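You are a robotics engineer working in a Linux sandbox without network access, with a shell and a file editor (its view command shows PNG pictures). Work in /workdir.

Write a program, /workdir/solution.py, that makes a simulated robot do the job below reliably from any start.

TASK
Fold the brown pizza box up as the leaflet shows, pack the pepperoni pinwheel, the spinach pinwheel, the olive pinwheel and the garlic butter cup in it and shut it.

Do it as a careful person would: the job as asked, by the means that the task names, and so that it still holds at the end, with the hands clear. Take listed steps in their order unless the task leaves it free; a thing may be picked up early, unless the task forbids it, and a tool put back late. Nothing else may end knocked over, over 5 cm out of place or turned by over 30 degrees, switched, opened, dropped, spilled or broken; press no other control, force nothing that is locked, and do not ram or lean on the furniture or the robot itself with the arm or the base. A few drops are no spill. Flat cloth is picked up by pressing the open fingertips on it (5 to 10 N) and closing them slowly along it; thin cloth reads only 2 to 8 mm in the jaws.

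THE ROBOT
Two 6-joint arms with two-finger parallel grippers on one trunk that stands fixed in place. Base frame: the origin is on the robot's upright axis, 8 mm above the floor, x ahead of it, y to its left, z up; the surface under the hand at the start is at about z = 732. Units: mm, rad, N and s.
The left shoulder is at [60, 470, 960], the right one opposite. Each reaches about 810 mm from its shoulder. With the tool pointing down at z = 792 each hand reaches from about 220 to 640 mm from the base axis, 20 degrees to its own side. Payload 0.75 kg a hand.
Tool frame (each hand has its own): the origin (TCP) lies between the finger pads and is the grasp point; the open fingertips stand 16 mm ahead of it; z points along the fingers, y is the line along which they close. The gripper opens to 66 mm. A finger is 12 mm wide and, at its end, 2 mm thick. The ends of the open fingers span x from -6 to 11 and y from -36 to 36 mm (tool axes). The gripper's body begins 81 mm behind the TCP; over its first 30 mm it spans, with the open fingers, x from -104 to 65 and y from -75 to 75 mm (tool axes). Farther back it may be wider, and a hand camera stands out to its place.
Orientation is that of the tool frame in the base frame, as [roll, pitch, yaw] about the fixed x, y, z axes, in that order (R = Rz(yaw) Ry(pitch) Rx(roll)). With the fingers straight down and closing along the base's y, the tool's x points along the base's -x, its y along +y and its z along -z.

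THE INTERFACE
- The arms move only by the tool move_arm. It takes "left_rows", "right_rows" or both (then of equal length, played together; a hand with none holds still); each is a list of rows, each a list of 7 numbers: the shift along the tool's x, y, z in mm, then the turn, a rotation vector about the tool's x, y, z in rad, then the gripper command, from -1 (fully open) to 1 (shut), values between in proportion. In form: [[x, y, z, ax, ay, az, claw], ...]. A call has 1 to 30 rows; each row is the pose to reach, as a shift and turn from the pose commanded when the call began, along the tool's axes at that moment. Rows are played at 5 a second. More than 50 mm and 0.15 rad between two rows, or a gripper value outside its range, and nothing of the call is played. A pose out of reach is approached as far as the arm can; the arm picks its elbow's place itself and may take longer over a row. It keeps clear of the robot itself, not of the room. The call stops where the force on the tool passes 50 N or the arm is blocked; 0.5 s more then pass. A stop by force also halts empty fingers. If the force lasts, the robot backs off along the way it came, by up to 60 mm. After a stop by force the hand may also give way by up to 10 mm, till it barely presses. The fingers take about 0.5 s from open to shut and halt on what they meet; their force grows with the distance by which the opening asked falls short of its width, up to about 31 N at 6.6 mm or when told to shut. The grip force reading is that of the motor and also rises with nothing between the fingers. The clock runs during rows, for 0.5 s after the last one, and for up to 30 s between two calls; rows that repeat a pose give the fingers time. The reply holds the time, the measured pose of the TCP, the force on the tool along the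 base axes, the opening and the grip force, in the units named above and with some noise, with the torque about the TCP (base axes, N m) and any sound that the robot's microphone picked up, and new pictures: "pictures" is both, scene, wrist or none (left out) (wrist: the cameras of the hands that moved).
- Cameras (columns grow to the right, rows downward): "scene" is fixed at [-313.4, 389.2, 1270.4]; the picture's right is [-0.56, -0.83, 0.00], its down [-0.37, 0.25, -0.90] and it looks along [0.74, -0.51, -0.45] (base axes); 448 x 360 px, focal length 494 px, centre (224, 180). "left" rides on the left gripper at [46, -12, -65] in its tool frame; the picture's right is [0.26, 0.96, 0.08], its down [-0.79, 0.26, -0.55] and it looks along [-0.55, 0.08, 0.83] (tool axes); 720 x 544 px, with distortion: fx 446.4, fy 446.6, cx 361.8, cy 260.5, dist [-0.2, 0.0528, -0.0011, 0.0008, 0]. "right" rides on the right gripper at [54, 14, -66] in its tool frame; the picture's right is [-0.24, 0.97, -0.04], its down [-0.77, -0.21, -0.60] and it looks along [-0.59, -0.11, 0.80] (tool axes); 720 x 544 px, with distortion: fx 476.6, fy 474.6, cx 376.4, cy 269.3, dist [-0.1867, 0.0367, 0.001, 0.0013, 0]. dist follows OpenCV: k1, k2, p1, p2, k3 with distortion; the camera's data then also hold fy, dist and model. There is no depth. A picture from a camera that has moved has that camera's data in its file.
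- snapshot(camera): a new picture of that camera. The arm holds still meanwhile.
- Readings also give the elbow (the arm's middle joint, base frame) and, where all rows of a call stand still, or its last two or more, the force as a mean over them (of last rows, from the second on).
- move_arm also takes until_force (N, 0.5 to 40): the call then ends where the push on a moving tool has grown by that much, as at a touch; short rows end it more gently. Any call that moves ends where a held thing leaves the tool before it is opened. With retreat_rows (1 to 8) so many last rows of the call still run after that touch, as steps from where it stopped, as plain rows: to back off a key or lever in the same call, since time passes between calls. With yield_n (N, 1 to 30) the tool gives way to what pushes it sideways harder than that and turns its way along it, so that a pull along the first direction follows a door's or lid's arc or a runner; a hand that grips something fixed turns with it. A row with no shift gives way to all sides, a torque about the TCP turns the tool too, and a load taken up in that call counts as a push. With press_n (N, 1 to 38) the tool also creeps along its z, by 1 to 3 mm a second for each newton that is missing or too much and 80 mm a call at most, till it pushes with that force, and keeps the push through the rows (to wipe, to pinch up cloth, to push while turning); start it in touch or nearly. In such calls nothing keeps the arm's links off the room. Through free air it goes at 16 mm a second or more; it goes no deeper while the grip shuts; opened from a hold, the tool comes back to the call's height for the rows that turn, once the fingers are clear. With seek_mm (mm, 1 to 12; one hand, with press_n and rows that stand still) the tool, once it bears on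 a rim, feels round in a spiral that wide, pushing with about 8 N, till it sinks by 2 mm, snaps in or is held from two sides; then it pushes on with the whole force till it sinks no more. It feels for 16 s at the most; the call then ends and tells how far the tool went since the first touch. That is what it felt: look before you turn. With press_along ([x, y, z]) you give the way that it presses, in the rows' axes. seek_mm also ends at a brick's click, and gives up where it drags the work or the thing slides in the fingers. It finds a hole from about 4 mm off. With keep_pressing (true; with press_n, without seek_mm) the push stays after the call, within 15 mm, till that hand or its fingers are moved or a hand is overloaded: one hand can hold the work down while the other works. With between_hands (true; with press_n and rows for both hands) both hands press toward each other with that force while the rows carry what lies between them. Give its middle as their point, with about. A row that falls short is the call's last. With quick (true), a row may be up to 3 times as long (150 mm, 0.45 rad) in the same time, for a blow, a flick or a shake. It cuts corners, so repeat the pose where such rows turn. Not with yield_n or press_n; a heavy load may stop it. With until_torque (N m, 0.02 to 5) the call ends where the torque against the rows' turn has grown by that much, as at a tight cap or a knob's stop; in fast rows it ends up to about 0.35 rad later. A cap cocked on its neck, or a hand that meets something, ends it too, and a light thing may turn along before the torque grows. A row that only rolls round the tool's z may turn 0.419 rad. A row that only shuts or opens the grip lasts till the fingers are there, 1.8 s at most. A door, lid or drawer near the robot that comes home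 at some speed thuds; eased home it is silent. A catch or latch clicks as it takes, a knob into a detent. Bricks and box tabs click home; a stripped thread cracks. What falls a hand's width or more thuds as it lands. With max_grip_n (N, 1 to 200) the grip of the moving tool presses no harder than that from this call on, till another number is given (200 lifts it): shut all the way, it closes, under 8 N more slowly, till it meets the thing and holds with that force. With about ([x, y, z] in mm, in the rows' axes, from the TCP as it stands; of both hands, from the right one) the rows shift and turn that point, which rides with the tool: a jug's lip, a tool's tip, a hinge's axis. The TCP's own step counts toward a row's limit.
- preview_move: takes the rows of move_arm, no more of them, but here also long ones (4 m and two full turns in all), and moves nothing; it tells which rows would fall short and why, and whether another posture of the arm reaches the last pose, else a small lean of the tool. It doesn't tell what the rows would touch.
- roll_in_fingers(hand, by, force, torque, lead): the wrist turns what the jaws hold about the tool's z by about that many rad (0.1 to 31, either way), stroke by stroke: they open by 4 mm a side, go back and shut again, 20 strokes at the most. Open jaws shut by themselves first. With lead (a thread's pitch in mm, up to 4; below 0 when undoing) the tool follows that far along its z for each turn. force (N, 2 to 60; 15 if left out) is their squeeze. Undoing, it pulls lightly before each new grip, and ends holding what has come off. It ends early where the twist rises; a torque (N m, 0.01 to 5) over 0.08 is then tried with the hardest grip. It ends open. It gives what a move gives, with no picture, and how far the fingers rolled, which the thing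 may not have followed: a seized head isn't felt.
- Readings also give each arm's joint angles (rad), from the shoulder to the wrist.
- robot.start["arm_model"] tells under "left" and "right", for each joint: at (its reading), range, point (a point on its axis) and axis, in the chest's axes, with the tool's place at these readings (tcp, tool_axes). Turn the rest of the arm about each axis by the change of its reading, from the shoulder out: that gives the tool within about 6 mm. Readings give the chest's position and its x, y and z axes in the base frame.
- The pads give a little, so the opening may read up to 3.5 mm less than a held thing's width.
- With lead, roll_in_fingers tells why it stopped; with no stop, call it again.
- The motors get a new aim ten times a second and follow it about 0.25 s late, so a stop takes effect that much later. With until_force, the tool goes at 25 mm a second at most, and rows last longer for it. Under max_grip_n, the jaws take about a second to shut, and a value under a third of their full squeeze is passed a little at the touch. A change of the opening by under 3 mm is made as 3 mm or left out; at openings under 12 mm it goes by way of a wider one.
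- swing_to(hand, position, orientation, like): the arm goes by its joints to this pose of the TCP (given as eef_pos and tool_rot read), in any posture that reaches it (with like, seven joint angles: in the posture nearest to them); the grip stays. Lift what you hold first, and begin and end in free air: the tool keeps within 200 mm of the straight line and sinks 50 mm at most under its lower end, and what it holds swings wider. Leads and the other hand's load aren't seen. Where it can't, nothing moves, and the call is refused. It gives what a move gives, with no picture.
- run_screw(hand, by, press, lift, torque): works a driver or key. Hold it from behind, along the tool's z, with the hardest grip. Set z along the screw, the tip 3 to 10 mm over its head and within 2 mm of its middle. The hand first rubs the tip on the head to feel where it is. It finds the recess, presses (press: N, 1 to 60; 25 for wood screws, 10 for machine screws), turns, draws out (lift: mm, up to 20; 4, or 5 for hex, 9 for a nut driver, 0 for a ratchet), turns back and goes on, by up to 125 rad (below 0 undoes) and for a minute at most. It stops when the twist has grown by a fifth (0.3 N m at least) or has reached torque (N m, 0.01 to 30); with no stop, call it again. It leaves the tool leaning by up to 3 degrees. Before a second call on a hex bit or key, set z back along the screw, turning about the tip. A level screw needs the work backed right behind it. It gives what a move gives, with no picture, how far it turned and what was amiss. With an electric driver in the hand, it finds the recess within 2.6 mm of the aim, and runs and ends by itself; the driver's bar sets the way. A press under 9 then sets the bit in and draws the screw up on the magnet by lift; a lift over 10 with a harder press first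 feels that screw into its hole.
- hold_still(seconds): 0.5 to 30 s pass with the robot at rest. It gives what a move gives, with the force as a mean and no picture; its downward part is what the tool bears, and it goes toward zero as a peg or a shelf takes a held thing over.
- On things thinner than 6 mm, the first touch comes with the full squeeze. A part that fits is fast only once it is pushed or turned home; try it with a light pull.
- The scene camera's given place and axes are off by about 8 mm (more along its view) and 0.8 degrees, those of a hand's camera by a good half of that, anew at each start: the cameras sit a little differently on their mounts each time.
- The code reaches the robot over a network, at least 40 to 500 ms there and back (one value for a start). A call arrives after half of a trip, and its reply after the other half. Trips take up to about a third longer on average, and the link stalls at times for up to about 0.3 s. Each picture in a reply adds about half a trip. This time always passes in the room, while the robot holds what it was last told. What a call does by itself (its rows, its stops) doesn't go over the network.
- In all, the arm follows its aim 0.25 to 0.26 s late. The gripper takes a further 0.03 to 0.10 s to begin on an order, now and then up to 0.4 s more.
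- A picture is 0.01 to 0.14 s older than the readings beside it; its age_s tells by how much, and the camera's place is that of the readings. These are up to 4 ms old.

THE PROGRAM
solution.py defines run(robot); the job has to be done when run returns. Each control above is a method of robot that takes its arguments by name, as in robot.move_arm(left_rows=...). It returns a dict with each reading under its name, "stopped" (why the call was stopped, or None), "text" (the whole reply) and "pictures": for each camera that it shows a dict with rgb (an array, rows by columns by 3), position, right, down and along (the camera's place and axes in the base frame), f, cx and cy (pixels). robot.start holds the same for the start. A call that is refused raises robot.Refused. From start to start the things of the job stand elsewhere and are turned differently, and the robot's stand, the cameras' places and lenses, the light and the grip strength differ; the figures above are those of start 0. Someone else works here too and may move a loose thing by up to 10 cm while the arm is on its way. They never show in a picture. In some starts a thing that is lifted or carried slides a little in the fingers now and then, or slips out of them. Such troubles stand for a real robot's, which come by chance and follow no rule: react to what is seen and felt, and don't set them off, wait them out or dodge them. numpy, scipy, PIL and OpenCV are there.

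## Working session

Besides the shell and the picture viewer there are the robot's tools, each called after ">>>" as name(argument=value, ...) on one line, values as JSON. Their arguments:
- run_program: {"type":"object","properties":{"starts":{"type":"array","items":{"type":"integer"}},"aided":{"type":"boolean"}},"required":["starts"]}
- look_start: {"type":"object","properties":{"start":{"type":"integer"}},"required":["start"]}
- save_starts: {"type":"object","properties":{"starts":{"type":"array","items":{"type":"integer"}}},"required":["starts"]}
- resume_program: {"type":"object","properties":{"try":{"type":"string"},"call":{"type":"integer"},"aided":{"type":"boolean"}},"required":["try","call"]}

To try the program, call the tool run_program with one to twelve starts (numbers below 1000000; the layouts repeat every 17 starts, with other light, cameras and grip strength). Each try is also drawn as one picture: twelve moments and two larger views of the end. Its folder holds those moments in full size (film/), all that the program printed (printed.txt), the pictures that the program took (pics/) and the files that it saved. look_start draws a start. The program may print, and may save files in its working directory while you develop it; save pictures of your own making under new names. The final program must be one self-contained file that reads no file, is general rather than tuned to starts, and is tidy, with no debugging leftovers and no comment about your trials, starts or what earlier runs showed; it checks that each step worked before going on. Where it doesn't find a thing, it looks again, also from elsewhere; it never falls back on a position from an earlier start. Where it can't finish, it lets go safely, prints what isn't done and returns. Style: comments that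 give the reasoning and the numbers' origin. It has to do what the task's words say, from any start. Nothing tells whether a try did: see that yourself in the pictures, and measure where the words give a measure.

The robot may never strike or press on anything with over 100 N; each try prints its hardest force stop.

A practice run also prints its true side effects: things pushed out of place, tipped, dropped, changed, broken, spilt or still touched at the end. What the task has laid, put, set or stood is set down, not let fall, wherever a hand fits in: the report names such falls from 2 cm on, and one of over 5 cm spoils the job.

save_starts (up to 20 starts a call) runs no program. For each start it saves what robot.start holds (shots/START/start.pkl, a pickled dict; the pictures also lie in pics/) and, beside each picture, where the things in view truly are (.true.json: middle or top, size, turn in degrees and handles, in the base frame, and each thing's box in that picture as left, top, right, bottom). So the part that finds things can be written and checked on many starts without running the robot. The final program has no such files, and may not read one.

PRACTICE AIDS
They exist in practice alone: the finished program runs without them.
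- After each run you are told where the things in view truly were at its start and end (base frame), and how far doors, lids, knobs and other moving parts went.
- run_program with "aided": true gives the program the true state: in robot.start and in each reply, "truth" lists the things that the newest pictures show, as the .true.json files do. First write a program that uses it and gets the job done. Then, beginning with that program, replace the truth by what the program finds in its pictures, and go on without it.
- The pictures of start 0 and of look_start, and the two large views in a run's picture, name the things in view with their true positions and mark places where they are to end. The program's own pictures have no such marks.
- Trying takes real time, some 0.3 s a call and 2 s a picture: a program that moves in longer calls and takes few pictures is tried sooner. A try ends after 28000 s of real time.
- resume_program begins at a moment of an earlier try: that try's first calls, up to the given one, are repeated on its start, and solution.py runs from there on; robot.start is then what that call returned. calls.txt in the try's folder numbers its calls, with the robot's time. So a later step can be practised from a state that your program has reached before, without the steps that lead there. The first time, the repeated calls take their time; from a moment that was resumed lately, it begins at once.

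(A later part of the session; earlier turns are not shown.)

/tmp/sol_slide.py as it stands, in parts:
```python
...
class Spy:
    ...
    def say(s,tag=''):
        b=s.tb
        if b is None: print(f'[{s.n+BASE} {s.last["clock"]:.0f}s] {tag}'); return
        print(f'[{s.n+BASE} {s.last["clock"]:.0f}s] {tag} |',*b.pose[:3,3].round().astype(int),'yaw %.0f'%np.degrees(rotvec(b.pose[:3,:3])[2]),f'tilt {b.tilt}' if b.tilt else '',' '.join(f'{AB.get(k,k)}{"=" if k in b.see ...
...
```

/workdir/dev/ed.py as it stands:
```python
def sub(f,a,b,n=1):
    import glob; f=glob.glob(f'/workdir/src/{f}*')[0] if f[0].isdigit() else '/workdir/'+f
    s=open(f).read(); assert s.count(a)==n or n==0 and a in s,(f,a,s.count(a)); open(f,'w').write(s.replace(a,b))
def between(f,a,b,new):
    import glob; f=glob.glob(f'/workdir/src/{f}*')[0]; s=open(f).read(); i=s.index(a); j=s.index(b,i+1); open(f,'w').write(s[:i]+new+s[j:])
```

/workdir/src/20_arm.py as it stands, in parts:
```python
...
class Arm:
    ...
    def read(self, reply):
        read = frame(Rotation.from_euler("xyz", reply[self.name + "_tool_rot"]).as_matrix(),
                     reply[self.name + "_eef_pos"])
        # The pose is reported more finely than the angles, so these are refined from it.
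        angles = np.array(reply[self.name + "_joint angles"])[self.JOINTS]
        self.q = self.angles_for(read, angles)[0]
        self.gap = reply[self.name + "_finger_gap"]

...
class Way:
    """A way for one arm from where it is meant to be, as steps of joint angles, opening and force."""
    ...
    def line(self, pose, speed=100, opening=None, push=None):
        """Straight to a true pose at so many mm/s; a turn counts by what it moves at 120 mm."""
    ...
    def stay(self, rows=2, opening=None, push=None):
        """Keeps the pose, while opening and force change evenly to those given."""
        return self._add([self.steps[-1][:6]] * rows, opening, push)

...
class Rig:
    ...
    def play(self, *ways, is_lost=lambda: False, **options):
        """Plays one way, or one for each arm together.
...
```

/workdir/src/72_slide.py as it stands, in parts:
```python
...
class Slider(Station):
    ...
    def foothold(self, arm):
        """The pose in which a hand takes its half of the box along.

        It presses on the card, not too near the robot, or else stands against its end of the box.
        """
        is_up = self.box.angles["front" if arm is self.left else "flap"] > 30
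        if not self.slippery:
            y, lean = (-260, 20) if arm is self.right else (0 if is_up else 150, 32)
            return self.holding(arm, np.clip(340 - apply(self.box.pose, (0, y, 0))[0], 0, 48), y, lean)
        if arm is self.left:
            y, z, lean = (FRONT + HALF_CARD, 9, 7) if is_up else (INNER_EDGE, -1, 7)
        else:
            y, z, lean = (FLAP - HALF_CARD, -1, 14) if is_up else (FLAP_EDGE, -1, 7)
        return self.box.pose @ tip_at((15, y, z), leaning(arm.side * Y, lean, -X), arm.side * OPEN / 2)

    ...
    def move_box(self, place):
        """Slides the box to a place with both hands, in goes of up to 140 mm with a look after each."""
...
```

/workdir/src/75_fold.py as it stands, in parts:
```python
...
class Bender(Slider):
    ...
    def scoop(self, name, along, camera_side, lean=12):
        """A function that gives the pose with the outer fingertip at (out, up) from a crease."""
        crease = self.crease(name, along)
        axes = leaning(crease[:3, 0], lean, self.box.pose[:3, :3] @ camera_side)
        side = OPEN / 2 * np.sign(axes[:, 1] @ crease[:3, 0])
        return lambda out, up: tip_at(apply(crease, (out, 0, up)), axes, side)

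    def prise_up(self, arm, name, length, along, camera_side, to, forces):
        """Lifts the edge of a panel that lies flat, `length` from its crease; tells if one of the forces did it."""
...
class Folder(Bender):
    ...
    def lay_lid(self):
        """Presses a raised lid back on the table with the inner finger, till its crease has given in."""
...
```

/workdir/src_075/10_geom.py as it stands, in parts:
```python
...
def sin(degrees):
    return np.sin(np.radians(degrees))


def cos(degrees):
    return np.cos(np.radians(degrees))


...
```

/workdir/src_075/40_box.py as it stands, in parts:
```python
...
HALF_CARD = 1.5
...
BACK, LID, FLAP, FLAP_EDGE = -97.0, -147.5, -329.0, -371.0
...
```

```bash
cd /workdir && cat > dev/t_back.py <<'E'
import glob,re,sys
for d in sorted(sum((glob.glob('/workdir/runs/'+a) for a in sys.argv[1:]),[])):
    o=[]
    for l in open(d+'/printed.txt'):
        if 'P raise_back' in l or 'DONE pack' in l:
            g=lambda k:(re.findall(' '+k+r'[=?](-?\d+)',l) or ['0'])[0]
            o.append(f"{g('back')}/{g('lid')}"+(f"({g('fBE')},{g('nBE')})" if len(o)%2==0 and 'P r' in l else ' |'))
    if o: print(d[-12:].replace('_start','_'),*o)
E
python3 dev/t_back.py '069*' '07[4589]*' '08*'
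```

```text
069_125 91/15(92,94) 33/1 | 91/15(92,94) 39/3 | 39/3 |
069_130 90/15(90,90) 33/3 | 90/16(90,90) 39/3 | 39/3 |
069_135 91/15(92,94) 34/0 | 91/15(91,94) 39/3 | 39/3 |
074_123 80/30(93,95) 30/12 | 86/21(93,95) 37/7 | 37/7 |
074_141 78/31(95,94) 29/12 | 86/22(95,94) 37/8 | 37/8 |
074_143 91/15(92,94) 33/3 | 90/14(92,94) 39/4 | 39/4 |
074_147 90/15(92,96) 33/2 | 90/16(91,96) 39/4 | 39/4 |
074_149 80/29(92,94) 30/11 | 87/20(92,94) 37/7 | 37/7 |
074_150 91/16(94,94) 33/4 | 91/16(94,94) 39/4 | 39/4 |
074_151 82/27(93,95) 30/10 | 87/20(93,95) 38/7 | 37/7 |
075_136 80/29(94,94) 31/11 | 87/20(94,94) 38/7 | 38/7 |
075_138 90/15(90,92) 34/2 | 90/15(90,92) 39/3 | 38/3 |
075_139 82/26(95,96) 31/10 | 88/19(94,96) 38/6 | 38/6 |
075_140 91/15(93,94) 33/3 |
075_142 80/29(94,95) 30/11 | 87/20(94,95) 37/7 | 37/7 |
075_144 91/16(94,97) 33/4 | 91/15(94,97) 39/4 | 39/4 |
078_164 77/32(93,94) 29/13 | 83/25(93,94) 36/8 | 36/8 |
079_137 88/19(93,95) 33/7 | 90/15(93,95) 38/5 | 38/5 |
080_140 91/15(93,94) 39/4 | 39/4 |
081_145 78/31(94,93) 29/12 | 85/23(94,93) 36/8 | 36/8 |
081_146 87/21(94,95) 32/8 | 89/16(94,95) 38/6 | 38/6 |
081_148 91/15(93,94) 32/0 | 91/14(93,94) 39/0 | 38/0 |
081_152 77/32(94,95) 29/13 | 47/67(94,94) 9/32 | 62/52(94,94) 14/13 | 62/52(94,94) 14/13 |
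081_153 80/28(93,94) 30/11 | 86/20(93,94) 37/7 | 37/7 |
081_154 91/15(92,94) 33/0 | 91/15(92,94) 39/0 | 38/0 |
081_155 90/15(94,93) 33/4 | 91/15(93,93) 39/4 | 38/4 |
081_156 84/24(95,96) 31/9 | 89/18(95,96) 38/6 | 38/6 |
```

```bash
cd /workdir; python3 - <<'E'
exec(open('/workdir/dev/ed.py').read())
sub('72','(FLAP - HALF_CARD, -1, 14)','(FLAP - 3, 5, 14)')
E
cat > dev/exp.py <<'E'
def rb(j):
    self=j; j.move_box("lid"); j.lay_lid()
    arm,length,lift=j.right,BACK-FLAP+HALF_CARD,28
    j.prise_up(arm,"back",length,0,-X,np.degrees(lift/length),(9,))
    for angle,radius,lean,speed in PATH:
        j.play(Way(arm).line(j.scoop("back",0,-X,lean)(radius*cos(angle),radius*sin(angle)),speed,push=0*Z).stay(1)); j.spy.snapshot(camera='right'); j.spy.say(f'EXP {angle} {radius}')
PATH=[(13,227.5,38,35),(24,221.5,38,35),(34,208,38,35)]+[(a,208,38,70) for a in range(42,99,8)]+[(102.7,205,38,50)]
E
./mk rb 081_152 flap
```

```text
resume runs/081_start152 635
```

>>> resume_program(try="081_start152", call=635, aided=true)

```text
start 152: the program ran to its end; ended at 1695 s after 53 calls; force stops 0; side effects: side order is still touched; side order lid is still touched; picture: runs/082_start152/film.png
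truly, at the start (base frame, mm): brown pizza box middle [320.0, -168.0, 750.0], turned -178.0 degrees; pepperoni pinwheel middle [511.0, 148.0, 759.0], turned -9.0 degrees; brown pizza box inside top [320.0, -170.0, 751.0], turned -178.0 degrees; spinach pinwheel middle [319.0, 66.0, 759.0], turned -29.0 degrees; olive pinwheel middle [441.0, 13.0, 759.0], turned -143.0 degrees; garlic butter cup middle [423.0, 157.0, 759.0], turned 50.0 degrees; brown pizza box left side middle [437.0, -164.0, 750.0], turned to -0.0 degrees (shut 90.0, open 0.0); brown pizza box left front ear middle [433.0, -41.0, 750.0], turned to -0.0 degrees (shut 90.0, open 0.0); brown pizza box front wall middle [316.0, -46.0, 750.0], turned to -0.0 degrees (shut 90.0, open 0.0); brown pizza box wall top middle [315.0, -17.0, 750.0], turned to -0.0 degrees (shut 90.0, open 0.0); brown pizza box left back ear middle [442.0, -285.0, 750.0], turned to 0.0 degrees (shut 90.0, open 0.0); brown pizza box back wall middle [325.0, -290.0, 750.0], turned to -0.0 degrees (shut 90.0, open 0.0); brown pizza box inner wall middle [314.0, 12.0, 750.0], turned to -0.0 degrees (shut 90.0, open 0.0); pizza box leaflet middle [616.0, -278.0, 881.0], turned -95.0 degrees; brown pizza box left lid wing middle [436.0, -407.0, 750.0], turned to 0.0 degrees (shut 90.0, open 0.0); brown pizza box lid middle [329.0, -407.0, 750.0], turned to 0.0 degrees (shut 90.0, open 0.0)
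truly, at the end (base frame, mm): brown pizza box middle [378.0, 68.0, 750.0], turned -180.0 degrees; brown pizza box inside top [378.0, 66.0, 751.0], turned -180.0 degrees; spinach pinwheel middle [484.0, 397.0, 759.0], turned 17.0 degrees; olive pinwheel middle [562.0, 478.0, 759.0], turned -92.0 degrees; garlic butter cup middle [561.0, 395.0, 759.0], turned 83.0 degrees; brown pizza box lid flap middle [378.0, 42.0, 976.0], turned to 69.6 degrees (shut 90.0, open 0.0); brown pizza box inner wall middle [378.0, 157.0, 776.0], turned to 86.8 degrees (shut 90.0, open 0.0); brown pizza box front wall middle [378.0, 164.0, 776.0], turned to 89.5 degrees (shut 90.0, open 0.0); brown pizza box wall top middle [378.0, 161.0, 801.0], turned to 92.4 degrees (shut 90.0, open 0.0); brown pizza box right side middle [286.0, 67.0, 776.0], turned to 89.5 degrees (shut 90.0, open 0.0); brown pizza box left side middle [470.0, 68.0, 776.0], turned to 89.5 degrees (shut 90.0, open 0.0); brown pizza box lid middle [379.0, -7.0, 888.0], turned to 24.0 degrees (shut 90.0, open 0.0); brown pizza box back wall middle [379.0, -32.0, 775.0], turned to 83.7 degrees (shut 90.0, open 0.0); brown pizza box right back ear middle [316.0, -24.0, 776.0], turned to 94.5 degrees (shut 90.0, open 0.0); brown pizza box left back ear middle [442.0, -23.0, 776.0], turned to 94.4 degrees (shut 90.0, open 0.0); brown pizza box left lid wing middle [463.0, 14.0, 885.0], turned to 98.7 degrees (shut 90.0, open 0.0)
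truly, parts that move: brown pizza box left side turns from 90 (shut) to 0 (open) degrees: -0 at the start, -0 to 139.3 on the way, 89.5 at the end; brown pizza box left front ear turns from 90 (shut) to 0 (open) degrees: -0 at the start, -9.8 to 147.6 on the way, 89.6 at the end; brown pizza box front wall turns from 90 (shut) to 0 (open) degrees: -0 at the start, -0 to 93.6 on the way, 89.5 at the end; brown pizza box wall top turns from 90 (shut) to 0 (open) degrees: -0 at the start, -0.1 to 98 on the way, 92.4 at the end; brown pizza box left back ear turns from 90 (shut) to 0 (open) degrees: 0 at the start, -9.7 to 159.8 on the way, 94.4 at the end; brown pizza box back wall turns from 90 (shut) to 0 (open) degrees: -0 at the start, -0 to 83.7 on the way, 83.7 at the end; brown pizza box inner wall turns from 90 (shut) to 0 (open) degrees: -0 at the start, -0 to 111.5 on the way, 86.8 at the end; brown pizza box left lid wing turns from 90 (shut) to 0 (open) degrees: 0 at the start, 0 to 164.3 on the way, 98.7 at the end
```

```bash
cd /workdir && grep EXP runs/082*/printed.txt | head -60; cat dev/exp.py | sed -n '/def rb/,/^def /p' | head -80
```

```text
[664 1672s] EXP 13 227.5 | 378 68 756 yaw 0  front=90 top=92 inner=87 lid=9 flap=70 fS=90 fFE=90 fBE?94 fW=99 nS=90 nFE?90 nBE=94 nW=89
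[666 1675s] EXP 24 221.5 | 378 71 763 yaw 0  front=90 top=92 inner=87 lid=10 flap=70 fS=90 fFE=90 fBE?94 fW=99 nS=90 nFE?90 nBE=94 nW=89
[668 1677s] EXP 34 208 | 378 75 770 yaw 0  front=90 top=92 inner=87 lid=12 flap=70 fS=90 fFE=90 fBE?94 fW=99 nS=90 nFE?90 nBE?94 nW=89
[670 1679s] EXP 42 208 | 378 78 774 yaw 0  front=90 top=92 inner=87 lid=13 flap=70 fS=90 fFE=90 fBE?94 fW=99 nS=90 nFE?90 nBE?94 nW=89
[672 1681s] EXP 50 208 | 378 82 777 yaw 0  front=90 top=92 inner=87 lid=15 flap=70 fS=90 fFE=90 fBE?94 fW=99 nS=90 nFE?90 nBE=94 nW?89
[674 1683s] EXP 58 208 | 378 87 780 yaw 0  front=90 top=92 inner=87 lid=17 flap=70 fS=90 fFE=90 fBE?94 fW=99 nS=90 nFE?90 nBE=94 nW?89
[676 1684s] EXP 66 208 | 378 92 782 yaw 0  front=90 top=92 inner=87 lid=19 flap=70 fS=90 fFE=90 fBE?94 fW=99 nS=90 nFE?90 nBE=94 nW?89
[678 1686s] EXP 74 208 | 378 98 783 yaw 0  front=90 top=92 inner=87 lid=21 flap=70 fS=90 fFE=90 fBE=94 fW?99 nS=90 nFE?90 nBE=94 nW?89
[680 1688s] EXP 82 208 | 378 68 750 yaw 0  front=90 top=92 inner=87 back=63 lid=24 flap=70 fS=90 fFE=90 fBE?94 fW?99 nS=90 nFE?90 nBE=94 nW?89
[682 1690s] EXP 90 208 | 378 68 750 yaw 0  front=90 top=92 inner=87 back=71 lid=24 flap=70 fS=90 fFE=90 fBE?94 fW?99 nS=90 nFE?90 nBE=94 nW?89
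[684 1692s] EXP 98 208 | 378 68 750 yaw 0  front=90 top=92 inner=87 back=79 lid=24 flap=70 fS=90 fFE=90 fBE?94 fW?99 nS=90 nFE?90 nBE=94 nW?89
[686 1693s] EXP 102.7 205 | 378 68 750 yaw 0  front=90 top=92 inner=87 back=84 lid=24 flap=70 fS=90 fFE=90 fBE?94 fW?99 nS=90 nFE?90 nBE=94 nW?89
def rb(j):
    self=j; j.move_box("lid"); j.lay_lid()
    arm,length,lift=j.right,BACK-FLAP+HALF_CARD,28
    j.prise_up(arm,"back",length,0,-X,np.degrees(lift/length),(9,))
    for angle,radius,lean,speed in PATH:
        j.play(Way(arm).line(j.scoop("back",0,-X,lean)(radius*cos(angle),radius*sin(angle)),speed,push=0*Z).stay(1)); j.spy.snapshot(camera='right'); j.spy.say(f'EXP {angle} {radius}')
PATH=[(13,227.5,38,35),(24,221.5,38,35),(34,208,38,35)]+[(a,208,38,70) for a in range(42,99,8)]+[(102.7,205,38,50)]
```

```bash
cd /workdir && cat src/75_fold.py
```

```text
# --------------------------------------------------------------------------- bending one crease

SET = 0.6  # a crease held for 8 s keeps this share of its angle; under about 13 degrees it keeps none
LIFTED = 9  # from this angle on, a fingertip fits under a panel's edge


class Bender(Slider):
    """Lifts a panel off the table and bends its crease, while the other hand holds the box."""

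    def crease(self, name, along):
        """A frame on a crease: x points out along the unfolded panel, z to where it folds."""
        panel = PANELS[name]
        out = np.cross(Z, panel.axis)
        axes = np.column_stack([out, np.cross(Z, out), Z])
        return self.box.panel(panel.parent) @ frame(axes, panel.point + np.abs(panel.axis) * along)

    def scoop(self, name, along, camera_side, lean=12):
        """A function that gives the pose with the outer fingertip at (out, up) from a crease."""
        crease = self.crease(name, along)
        axes = leaning(crease[:3, 0], lean, self.box.pose[:3, :3] @ camera_side)
        side = OPEN / 2 * np.sign(axes[:, 1] @ crease[:3, 0])
        return lambda out, up: tip_at(apply(crease, (out, 0, up)), axes, side)

    def prise_up(self, arm, name, length, along, camera_side, to, forces):
        """Lifts the edge of a panel that lies flat, `length` from its crease; tells if one of the forces did it."""
        for force in forces:
            self.play(self.over(arm, self.scoop(name, along, camera_side)(length, 0)))
            self.look([arm])
            if self.walk_under(arm, self.crease(name, along), length, camera_side, to, force):
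                return True
        return False

    def walk_under(self, arm, crease, length, camera_side, to, force):
        """Gets the outer fingertip under a panel's edge and lifts it to an angle.

        The tip is too blunt to be wedged in, and friction alone lifts the edge only a little. So one
        corner of the tip presses against the edge and takes it up by 4 mm; the hand then tilts till the
        other corner is below the card, and turns that corner in under it.
        """
        axes, outward, aside = crease[:3, :3], crease[:3, 0], self.box.pose[:3, :3] @ camera_side
        holder = self.other(arm)

        def at(angle, lean, tilt, yaw, off=0 * X):
            slopes = np.tan(np.radians((lean, tilt, yaw)))
            tool = pointing(slopes[1] * aside - slopes[0] * outward - Z, aside - slopes[2] * outward)
            edge = apply(crease, turn(-Y, angle) @ (length, 0, -HALF_CARD) + off)
            return tip_at(edge - 5 * tool[:, 0], tool, OPEN / 2 * np.sign(tool[:, 1] @ outward))

        def brace(newtons):  # the holding arm is soft too, and would be pushed along with the box
            return Way(holder).stay(3).stay(5, push=holder.push * Z + newtons * outward)

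        # Lean, tilt and yaw of the hand: across the tip's 10 mm, 15 degrees make 2.6 mm, a little over its thickness.
        corner, stepped, under = (10, -6, 14), (10, 15, 14), (16, 15, -5)
        beside = at(0, *corner, (7 + self.overhang, 0, 14))
        way = self.over(arm, beside).line(beside)
        self.play(way.line(at(0, *corner, 7 * X), 30).stay(2, push=-8 * Z))
        crease = shift(arm.felt_height) @ crease
        way = Way(arm).line(at(0, *corner), 15).stay(5, push=axes @ (-force, 0, -8))
        way.line(at(0, *corner, Z), 1, push=-force * outward)  # slowly, or the arm springs up from the table
        self.play(way.line(at(0, *corner, 3.7 * Z), 5, push=axes @ (-force, 0, 1)), brace(force - 3))
        self.play(Way(arm).line(at(0, *stepped, 4 * Z), 15).stay(2).line(at(0, *under, 4.5 * Z), 15))
        # With no edge to push against, the finger has gone on inward. It cannot slip over a folded flap.
        if arm.lag @ outward > 9 and self.box.angles["flap"] < 45:
            self.play(Way(arm).by(20 * Z, 30, push=0 * Z), brace(0))
            return False
        crease = shift(-np.clip(arm.lag @ outward, 0, 6) * outward) @ crease  # the box may have crept away
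        way = Way(arm).stay(2, push=axes @ (-8, 0, 1))
        for angle in np.linspace(np.degrees(7 / length), to, 8):
            way.line(at(angle, *under), 6 + angle / 3, push=axes @ turn(-Y, angle) @ (-8, 0, 3))
        self.play(way, brace(4))
        return True

    def touching(self, name, angle, pose, hull):
        """Moves a pose along a panel's normal till a finger just touches its outer face."""
        panel = self.box.folded({name: angle}).panel(name)
        local = apply(inverse(panel) @ pose, hull)
        depth = local[PANELS[name].outside_by(local) < 0, 2].max(initial=local[:4, 2].max())
        pose = shift(-(depth + HALF_CARD) * panel[:3, 2]) @ pose
        return pose @ shift(-max(0, self.table + 3 - apply(pose, hull)[:, 2].min()) * Z)

    def bend(self, arm, name, at, radius, to, force, most, opening=OPEN, dwell=8):
        """Pushes a panel round its crease, keeps it there till the crease has set, and lets it back.

        The push begins with `force` and grows up to `most` for as long as the finger falls short.
        """
        axes, begin = self.crease(name, 0)[:3, :3], self.box.angles[name]
        hull = finger_hull(np.sign(at(radius, 0)[:3, 1] @ axes @ (1, 0, -1)), opening, 1)

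        def pose(angle):
            return self.touching(name, angle, at(radius * cos(angle), radius * sin(angle)), hull)

        def off(angle):
            return shift(12 * unit(axes @ turn(-Y, angle) @ -Z * LEVEL)) @ pose(angle)

        way = self.over(arm, off(begin), opening, 70).line(off(begin)).stay(1)
        for angle in np.linspace(begin, to, int(abs(to - begin) / 8) + 2):
            inward = 2 * force * max(0, 1 - angle / 60)  # this keeps the finger under a low panel
            way.line(pose(angle), 50, push=axes @ turn(-Y, angle) @ (-inward, 0, force))
        self.play(way, max_grip_n=FULL_GRIP)
        normal, until = axes @ turn(-Y, to) @ Z, self.rig.reply["clock"] + dwell
        while self.rig.reply["clock"] < until:
            force = np.clip(force + 0.8 * arm.lag @ normal, 0, most)  # 0.8 N/mm is about the arm's stiffness
            self.play(Way(arm).stay(2, push=force * normal))
        way, rest = Way(arm), max(begin, SET * to)
        for angle in np.linspace(to, rest - 8, 5)[1:]:
            way.line(pose(angle), 60, push=0 * Z)
        self.play(way.line(off(rest - 8)).line(self.lifted(way.end, 75)))
        self.box.angles[name] = rest

    def straighten(self, arm, kind, along, camera_side, to):
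        """A crease's friction leaves a wall 8 degrees of play; this nudges both of a kind to the inner end of it."""
        for name in ("far " + kind, "near " + kind):
            at = self.scoop(name, along, camera_side, -10)
            self.play(self.over(arm, at(20, 60), height=105))
            self.bend(arm, name, at, 38 if kind == "side" else 30, to, 2, 3, dwell=1)

    def raise_panel(self, arm, name, length, alongs, camera_side, to, most, goal):
        """Prises a panel up and bends it, harder and farther each time, till it is seen to rest at the goal.

        `alongs` are the places along the crease for prising and for bending.
        """
        bends = 0
        for force in (11.5, 13, 14.5) * 3:
            short = goal - self.box.angles[name]
            if short < 2 + bends:
                return
            outward, views = self.crease(name, 0)[:3, 0], []
            if self.box.angles[name] < LIFTED:
                self.box.angles[name] = 0
                self.prise_up(arm, name, length, alongs[0], camera_side, 50, [force])
                self.rig.wait(3)
                self.play(Way(arm).by(26 * outward, 30, push=0 * Z))
            else:
                to, bends = min(to + (bends > 0) * min(short / SET, 8), 164), bends + 1
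                self.bend(arm, name, self.scoop(name, alongs[1], camera_side), length - 11, to, 4, most, dwell=13)
                views.append(self.cameras[arm].look())
                self.play(Way(arm).by(30 * Z - 45 * outward + 25 * arm.side * Y).stay(1))
                self.box.angles.update(dict.fromkeys(hanging_on([name])[1:], -7))  # a side's ears get bent back
            self.look([arm], {name: (0, 120)}, views=views)
        raise Failed(f"the {name} does not stand up")


# --------------------------------------------------------------------------- the leaflet's folds

class Folder(Bender):
    """Folds the box. Each crease is bent to the angle at which it is to rest, divided by SET."""

    def raise_side(self, name):
        """From 135 degrees on a side's ears bear on the flat walls and have to give, hence up to 24 N."""
        self.move_box(name)
        self.hold(self.right, -25 if name == "far side" else 15, -12)
        self.raise_panel(self.left, name, SIDE_EDGE - SIDE, (45, 82), -Y, to=147, most=24, goal=83)

    def fold_ear(self, name):
        """An ear has to rest about square, or it jams the wall that comes up behind it."""
        arm, held_at, to, least = (self.left, -32, 152, 82) if "front" in name else (self.right, 21, 159, 89)
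        side, opening = 1 if "far" in name else -1, 32  # so the idle finger passes between the ears' ends
        self.move_box(name)
        self.hold(self.other(arm), -27 * side, held_at, force=12)
        behind = self.box.pose[:3, 1] * arm.side
        camera_side = -behind - 0.06 * X * (name == "near back ear")  # there the wrist is near its stop

        def at(out, up):
            # A push high on the ear would tip the side in, so the hand leans away and touches it 14 mm up.
            crease = self.crease(name, side * (SIDE + 14))
            outside = unit(crease[:3, :3] @ (up, 0, -out))
            axes = leaning((outside + 0.5 * behind) * LEVEL, 14, camera_side)
            return tip_at(apply(crease, (out, 0, up)), axes, -opening / 2 * np.sign(axes[:, 1] @ crease[:3, 2]))

        for more in (0, 3, 6):
            if self.box.angles[name] > least - more / 2:
                return
            self.bend(arm, name, at, 45, to + more, 1, 2, opening)
            self.box.angles[PANELS[name].parent] = 78  # the side gives way a little
            self.look([arm], {name: (-36, 120)})
        if self.box.angles[name] < least - 4:
            raise Failed(f"the {name} does not stay folded")

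    def front_stands(self):
        """Whether the front wall rests high enough to be rolled over, as seen from before it."""
        held, before = self.box.pose, self.scoop("front", 0, -X, 38)(140, 80)
        self.play(self.over(self.left, before, height=115).line(before))
        self.look([self.left], {"front": (0, 90)})
        if norm((self.box.pose - held)[:3, 3]) < 6:  # from here the wall's angle can pass for so small a shift
            self.box.pose = held
        return self.box.angles["front"] > 35

    def raise_front(self):
        """Lifted by its edge, the front's three creases share the angle and none of them sets.

        So the finger goes on under it at once, to the outer wall, and pushes that against the ears.
        """
        arm, is_flat = self.left, self.box.angles["front"] < LIFTED
        if is_flat:
            self.box.angles["front"] = 0
            self.move_box("front")
        self.hold(self.right, 0, -19)
        if is_flat and not self.prise_up(arm, "front", INNER_EDGE - FRONT, 0, -X, 17, (11, 12.5, 14, 15.5)):
            raise Failed("the finger keeps slipping off the front wall")
        at, inward = self.scoop("front", 0, -X, 38), -self.box.pose[:3, 1]
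        way = Way(arm) if is_flat else self.over(arm, at(125, 8)).line(at(125, 8)).line(at(95, 8), 40)
        way.line(at(99 * cos(32), 99 * sin(32)), 35, push=inward)
        # The tip goes in low while the edge rides up the finger; dragged along the inner wall, it would curl it over.
        for out, up in ((68, 7), (34, 8), (30, 24)):
            way.line(at(out, up), 50).stay(1)
        self.play(way.line(at(18, 36), 40, push=3 * inward).line(at(HALF_CARD, 40), 40, push=5 * inward))
        self.rig.wait(8)
        self.play(Way(arm).line(at(60, 60), 70, push=0 * Z).line(at(140, 80)))
        if not self.front_stands():
            raise Failed("the front wall does not stay up")

    def astride(self, out, up, opening, lean):
        """The left hand astride the front wall, with its inner fingertip at (out, up) from the wall's foot."""
        crease = self.crease("front", 30)
        axes = leaning(crease[:3, 0], lean, -self.box.pose[:3, 0])
        return tip_at(apply(crease, (out, 0, up)), axes, -opening / 2 * np.sign(axes[:, 1] @ crease[:3, 0]))

    def roll_over(self):
        """The inner finger rolls the inner wall over the ears and down; then the jaws pinch both walls together."""
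        arm = self.left
        if not self.right.push.any():
            self.hold(self.right, 0, -19)
        self.straighten(arm, "side", 74, -Y, 94)  # leaning out, they hold the ears' ends up in the inner wall's way
        # The wall is first pushed upright: by its upper half, or from below once that has been bent over.
        if self.box.angles["top"] + self.box.angles["inner"] < 60:
            if not self.front_stands():  # the ears may have caught on it
                self.raise_front()
            path = [(86 * cos(angle), 86 * sin(angle), 46, 15) for angle in (35, 50, 60, 70, 80, 90)]
        else:
            path = [(out - OPEN * cos(38), up + OPEN * sin(38), OPEN, 38)
                    for out, up in ((90, 24), (32, 24), (18, 36), (4, 44))]
        before, outward = self.astride(100, *path[0][1:]), self.box.pose[:3, 1]
        way = self.over(arm, before, path[0][2], 115).line(before)
        for point in path:
            way.line(self.astride(*point), 50)
        self.play(way, max_grip_n=FULL_GRIP)
        self.box.angles.update(front=58, top=50, inner=20)  # where it would spring back to
        # The finger goes round the inner crease, which ends 7 mm in and 51 mm up. It pushes close to that
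        # crease, so that the outer one bends too, and waits half way for both to set.
        for angle, radius in ((60, 32), (40, 26), (20, 22), (0, 22), (-20, 28), (-40, 36)):
            out = -7 - radius * cos(angle) - HALF_CARD * sin(-angle)
            up = 51 + (radius + 3 * (angle > 0)) * sin(angle) + HALF_CARD * cos(angle)
            lean = np.interp(angle, (-50, 0), (0, 15))
            opening = (6 - out) / cos(lean) if angle < 0 else 44  # the outer finger backs the wall, with play
            push = np.interp(angle, (0, 60), (7, 3)) * (-sin(angle) * outward - cos(angle) * Z)
            way = Way(arm).line(self.astride(out, up, opening, lean), 15, opening, push)
            self.play(way.stay(15 if angle == 0 else 1))
        self.play(Way(self.right).stay(2, push=0 * Z).by(65 * Z - 20 * Y).by(-50 * Y))
        # Only a pinch at the inner wall's lower edge has the lever to drag its tabs over the floor.
        self.play(Way(arm).line(self.astride(-27, 3, 30, -7), 20, 30, -5 * Z).stay(10))
        self.play(Way(arm).stay(1, push=0 * Z).line(self.astride(-3.5, 6, 0, -5), 15, 0).stay(2))
        if arm.gap < 5:  # that is a single layer of card
            self.box.angles.update(front=40, top=0, inner=0)
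            raise Failed("the inner wall does not roll over")
        self.box.angles.update(front=89, top=76, inner=102)  # the tabs stand on the floor and hold its top up

    def lock_tabs(self):
        """The right hand presses on the wall's top while the left eases its pinch, till the tabs click home."""
        # The pinch has drawn the wall to the middle of the jaws.
        self.box = self.box.slid(0, apply(inverse(self.box.pose) @ self.left.pose(), TIP)[1] - (FRONT - 3), 0)
        spot = self.box.pose @ tip_at((-70, FRONT - 5, 54), leaning(-X - 0.22 * Y, 29, -Y))
        outward = self.box.pose[:3, 1]
        self.play(self.over(self.right, shift(-130 * outward) @ spot, 0, 85))
        for _ in range(3):
            self.play(Way(self.right).line(shift(30 * Z) @ spot).stay(1).line(shift(12 * Z) @ spot, 40)
                      .line(spot, 20).stay(4, push=-12 * Z))
            if self.right.lag[2] < 8:
                break
            spot = shift(5 * np.sign(self.right.lag @ outward) * outward) @ spot  # it slipped off the wall
            self.play(Way(self.right).stay(2, push=0 * Z).by(30 * Z))
        # The pinch takes the tabs past their slots; they drop in as the inner wall springs back.
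        for force in (18, 25, 31, 31):
            self.play(Way(self.right).stay(6, push=-force * Z).stay(20), Way(self.left).stay(1), max_grip_n=9)
            self.play(Way(self.left).stay(1, opening=14).stay(8), max_grip_n=FULL_GRIP)
            if self.rig.clicked:
                break
            self.play(Way(self.left).stay(1, opening=0).stay(3))
        self.play(Way(self.left).line(self.astride(-22, 18, 36, 0), 30, 36), Way(self.right).stay(4, push=-24 * Z))
        self.rig.wait(4)
        self.play(Way(self.right).stay(4, push=0 * Z).by(30 * Z).stay(1).by(-130 * Y))
        self.play(Way(self.left).line(self.astride(-36, 18, OPEN, 8), 30, OPEN))
        if not self.rig.clicked:  # a wall that has sprung open in the jaws would lift the box with them
            self.play(self.pressing(self.right, self.holding(self.right, 0, -19), 12))
        self.play(Way(self.left).by(90 * Z, 50))
        self.play(self.away(self.left))
        if not self.rig.clicked:
            raise Failed("the tabs do not click into their slots")

    def finish_front(self):
        if not self.rig.clicked:
            self.roll_over()
            self.lock_tabs()
        self.box.angles.update({name: LOCKED for name in PANELS
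                                if name.endswith(("side", "front ear", "front", "top", "inner"))})

    def raise_back(self, dwell):
        """Lifts the lid by its far end till the back wall stands, and lets it back to where it rests."""
        arm, is_flat = self.right, self.box.angles["flap"] < 45
        length, lift = (BACK - FLAP_EDGE, 16) if is_flat else (BACK - FLAP + HALF_CARD, 28)
        self.lay_lid()
        if not self.prise_up(arm, "back", length, 0, -X, np.degrees(lift / length), (9, 10.5, 12, 13.5)):
            raise Failed("the finger keeps slipping off the lid")
        # Below 20 degrees the lid's edge would jam on the finger, so only then does that slide in.
        at, way = self.scoop("back", 0, -X, 38), Way(arm)
        for angle, radius in ((13, length - 6), (24, length - 12), (34, 208)):
            way.line(at(radius * cos(angle), radius * sin(angle)), 35, push=0 * Z).stay(1)
        for angle in range(42, 99, 8):
            way.line(at(208 * cos(angle), 208 * sin(angle)), 70)
        self.play(way.line(at(-45, 200), 50))
        self.rig.wait(dwell)
        way = Way(arm)
        for angle, radius in ((85, 208), (70, 208), (55, 208), (40, 212), (36, 300)):
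            way.line(at(radius * cos(angle), radius * sin(angle)))
        self.play(way)
        self.box.angles.update(back=36, lid=2)  # less than SET gives, for the lid's weight
        self.look_from_above({"back": (0, 60), "lid": (0, 60)})
        if self.box.angles["back"] < 15:
            raise Failed("the back wall does not come up")

    def lay_lid(self):
        """Presses a raised lid back on the table with the inner finger, till its crease has given in."""
        if not self.left.push.any():
            self.hold(self.left, 0, 0)
        if self.box.angles["back"] + self.box.angles["lid"] > LIFTED:
            poses, radius = [], 225 if self.box.angles["flap"] < 45 else 205  # short of the flap
            for angle in np.linspace(55, 0, 8):
                lean = angle / 4 - 4
                out, up = radius * cos(angle) + OPEN * cos(lean), radius * sin(angle) - OPEN * sin(lean) + 2
                poses.append(self.scoop("back", 0, -X, lean)(out, up))
            way = self.away(self.right, shift(50 * Z) @ poses[0])
            for pose in poses:
                way.line(pose, 70)
            self.play(way.stay(2, push=-4 * Z))
            self.rig.wait(15)
            self.play(Way(self.right).stay(2, push=0 * Z).by(80 * Z))
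        self.box.angles.update(back=0, lid=0)

    def crease_back(self):
        """Folds the back wall up; then lays the lid down again, as only the table can back its wings and flap."""
        if self.box.angles["back"] < 15:
            self.move_box("far wing")
            self.raise_back(1)
        self.lay_lid()

    def fold_wing(self, name):
        """A wing has to rest about square to pass inside its side."""
        self.move_box(name)
        self.hold(self.left, -25 if name == "far wing" else 15, -192, lean=26)
        self.raise_panel(self.right, name, WING_EDGE - WING, (-262, -298), Y, to=154, most=14, goal=89)

    def fold_flap(self):
        """The flap is left short of square: it then springs against the front wall, which keeps the lid shut."""
        self.move_box("flap")
        self.hold(self.left, 10, -184, lean=28)
        self.raise_panel(self.right, "flap", FLAP - FLAP_EDGE, (0, -50), -X, to=122, most=8, goal=69)

    def open_lid(self):
        if self.box.angles["back"] + self.box.angles["lid"] < LIFTED:
            self.move_box("lid")
            self.lay_lid()
            self.straighten(self.right, "wing", -280, Y, 100)  # a finger may have brushed them
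        self.raise_back(8)
        self.play(self.away(self.left))

    def shut(self):
        """The right hand swings the lid over and down; the left keeps the box from sliding and tucks the flap in."""
        arm, forward = self.right, self.box.pose[:3, 1]
        back, lid, flap = (self.box.angles[name] for name in ("back", "lid", "flap"))

        def guide(out, up):  # both left fingertips, from the front wall's foot
            return self.box.pose @ tip_at((0, FRONT + out, up), leaning(Y, 42, -Y)) @ shift(-5 * X)

        def on_flap(angle):
            panel = Box(shift(-FRONT * Y)).folded({"back": 90, "lid": 70, "flap": angle}).panel("flap")
            return guide(*apply(panel, (0, FLAP - 27, -HALF_CARD))[1:])

        def on_lid(back, lid, along=56):
            point = apply(self.box.folded({"back": back, "lid": lid}).panel("lid"), (0, LID - along, -HALF_CARD))
            lean = np.interp(back + lid, (95, 130, 161, 180), (50, 38, 36, 20))  # the hand stays behind the lid
            return tip_at(point, leaning(-forward, lean, -self.box.pose[:3, 0]), OPEN / 2)

        self.play(self.over(self.left, guide(8, 42)).line(guide(8, 42), 40).line(guide(3, 42), 30))
        behind = shift(10 * Z - 25 * forward) @ on_lid(back - 6, lid, 215)
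        self.play(self.away(arm, shift(50 * Z - 20 * forward) @ behind).line(behind).stay(2), max_grip_n=FULL_GRIP)
        # The back wall has to stand before the lid bends over, or the wings land on the back ears.
        # So the finger moves in close to the lid's crease as soon as there is room.
        way, nearest = Way(arm).line(on_lid(back - 6, lid, 190)), np.interp(lid, (15, 40), (56, 10))
        for part in np.linspace(0, 1, 8):
            angles = back + (90 - back) * part, lid + 16 * part
            way.line(on_lid(*angles, np.interp(sum(angles), (45, 70, 82, 102), (165, 150, 130, nearest))), 40)
        for angle in np.linspace(lid + 16, 71, 4)[1:]:
            way.line(on_lid(90, angle), 30, push=-1.5 * Z)
        self.box.angles.update(back=90, lid=70)
        self.play(way.stay(2))
        if norm(arm.lag) > 12:  # a free lid holds the finger back by under 5 mm
            raise Failed("the wings do not pass inside the box")
        # At 70 degrees the flap's edge is still over the front wall. It is pushed in, and led down behind the wall.
        way = Way(self.left).line(guide(28, 50)).line(guide(28, 110)).stay(1)
        for angle in np.linspace(flap - 25, 108, 5):
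            way.line(on_flap(angle), 25, push=-3 * forward * (angle > flap))
        self.play(way, Way(arm).stay(len(way.steps) - 4).stay(3, push=3 * forward - 1.5 * Z))
        self.play(Way(arm).line(on_lid(90, 82, 58), 6, push=3 * forward - 3 * Z),
                  Way(self.left).line(guide(-15, 63), 7).stay(4))
        way = Way(self.left).line(guide(14, 65), 40, push=0 * Z).stay(1)
        self.play(way.line(guide(10, 42)).line(guide(3, 42), 30), Way(arm).stay(2, push=-3 * Z))
        self.box.angles.update({name: LOCKED for name in PANELS if not name.endswith(("floor", "tab"))})
        self.play(Way(arm).line(on_lid(90, 90, 60), 12).stay(5, push=3 * forward - 12 * Z))
        self.rig.wait(15)
        self.play(Way(arm).stay(3, push=0 * Z).by(30 * Z - 10 * forward, 10))
        self.play(*(self.away(arm) for arm in self.arms))
        self.rig.wait(20)  # a lid that is going to creep open has done so by then
        self.look_from_above({"back": (45, 91), "lid": (30, 96)})
        if min(self.box.angles["back"], self.box.angles["lid"]) < 84:
            raise Failed("the lid does not stay shut")
```

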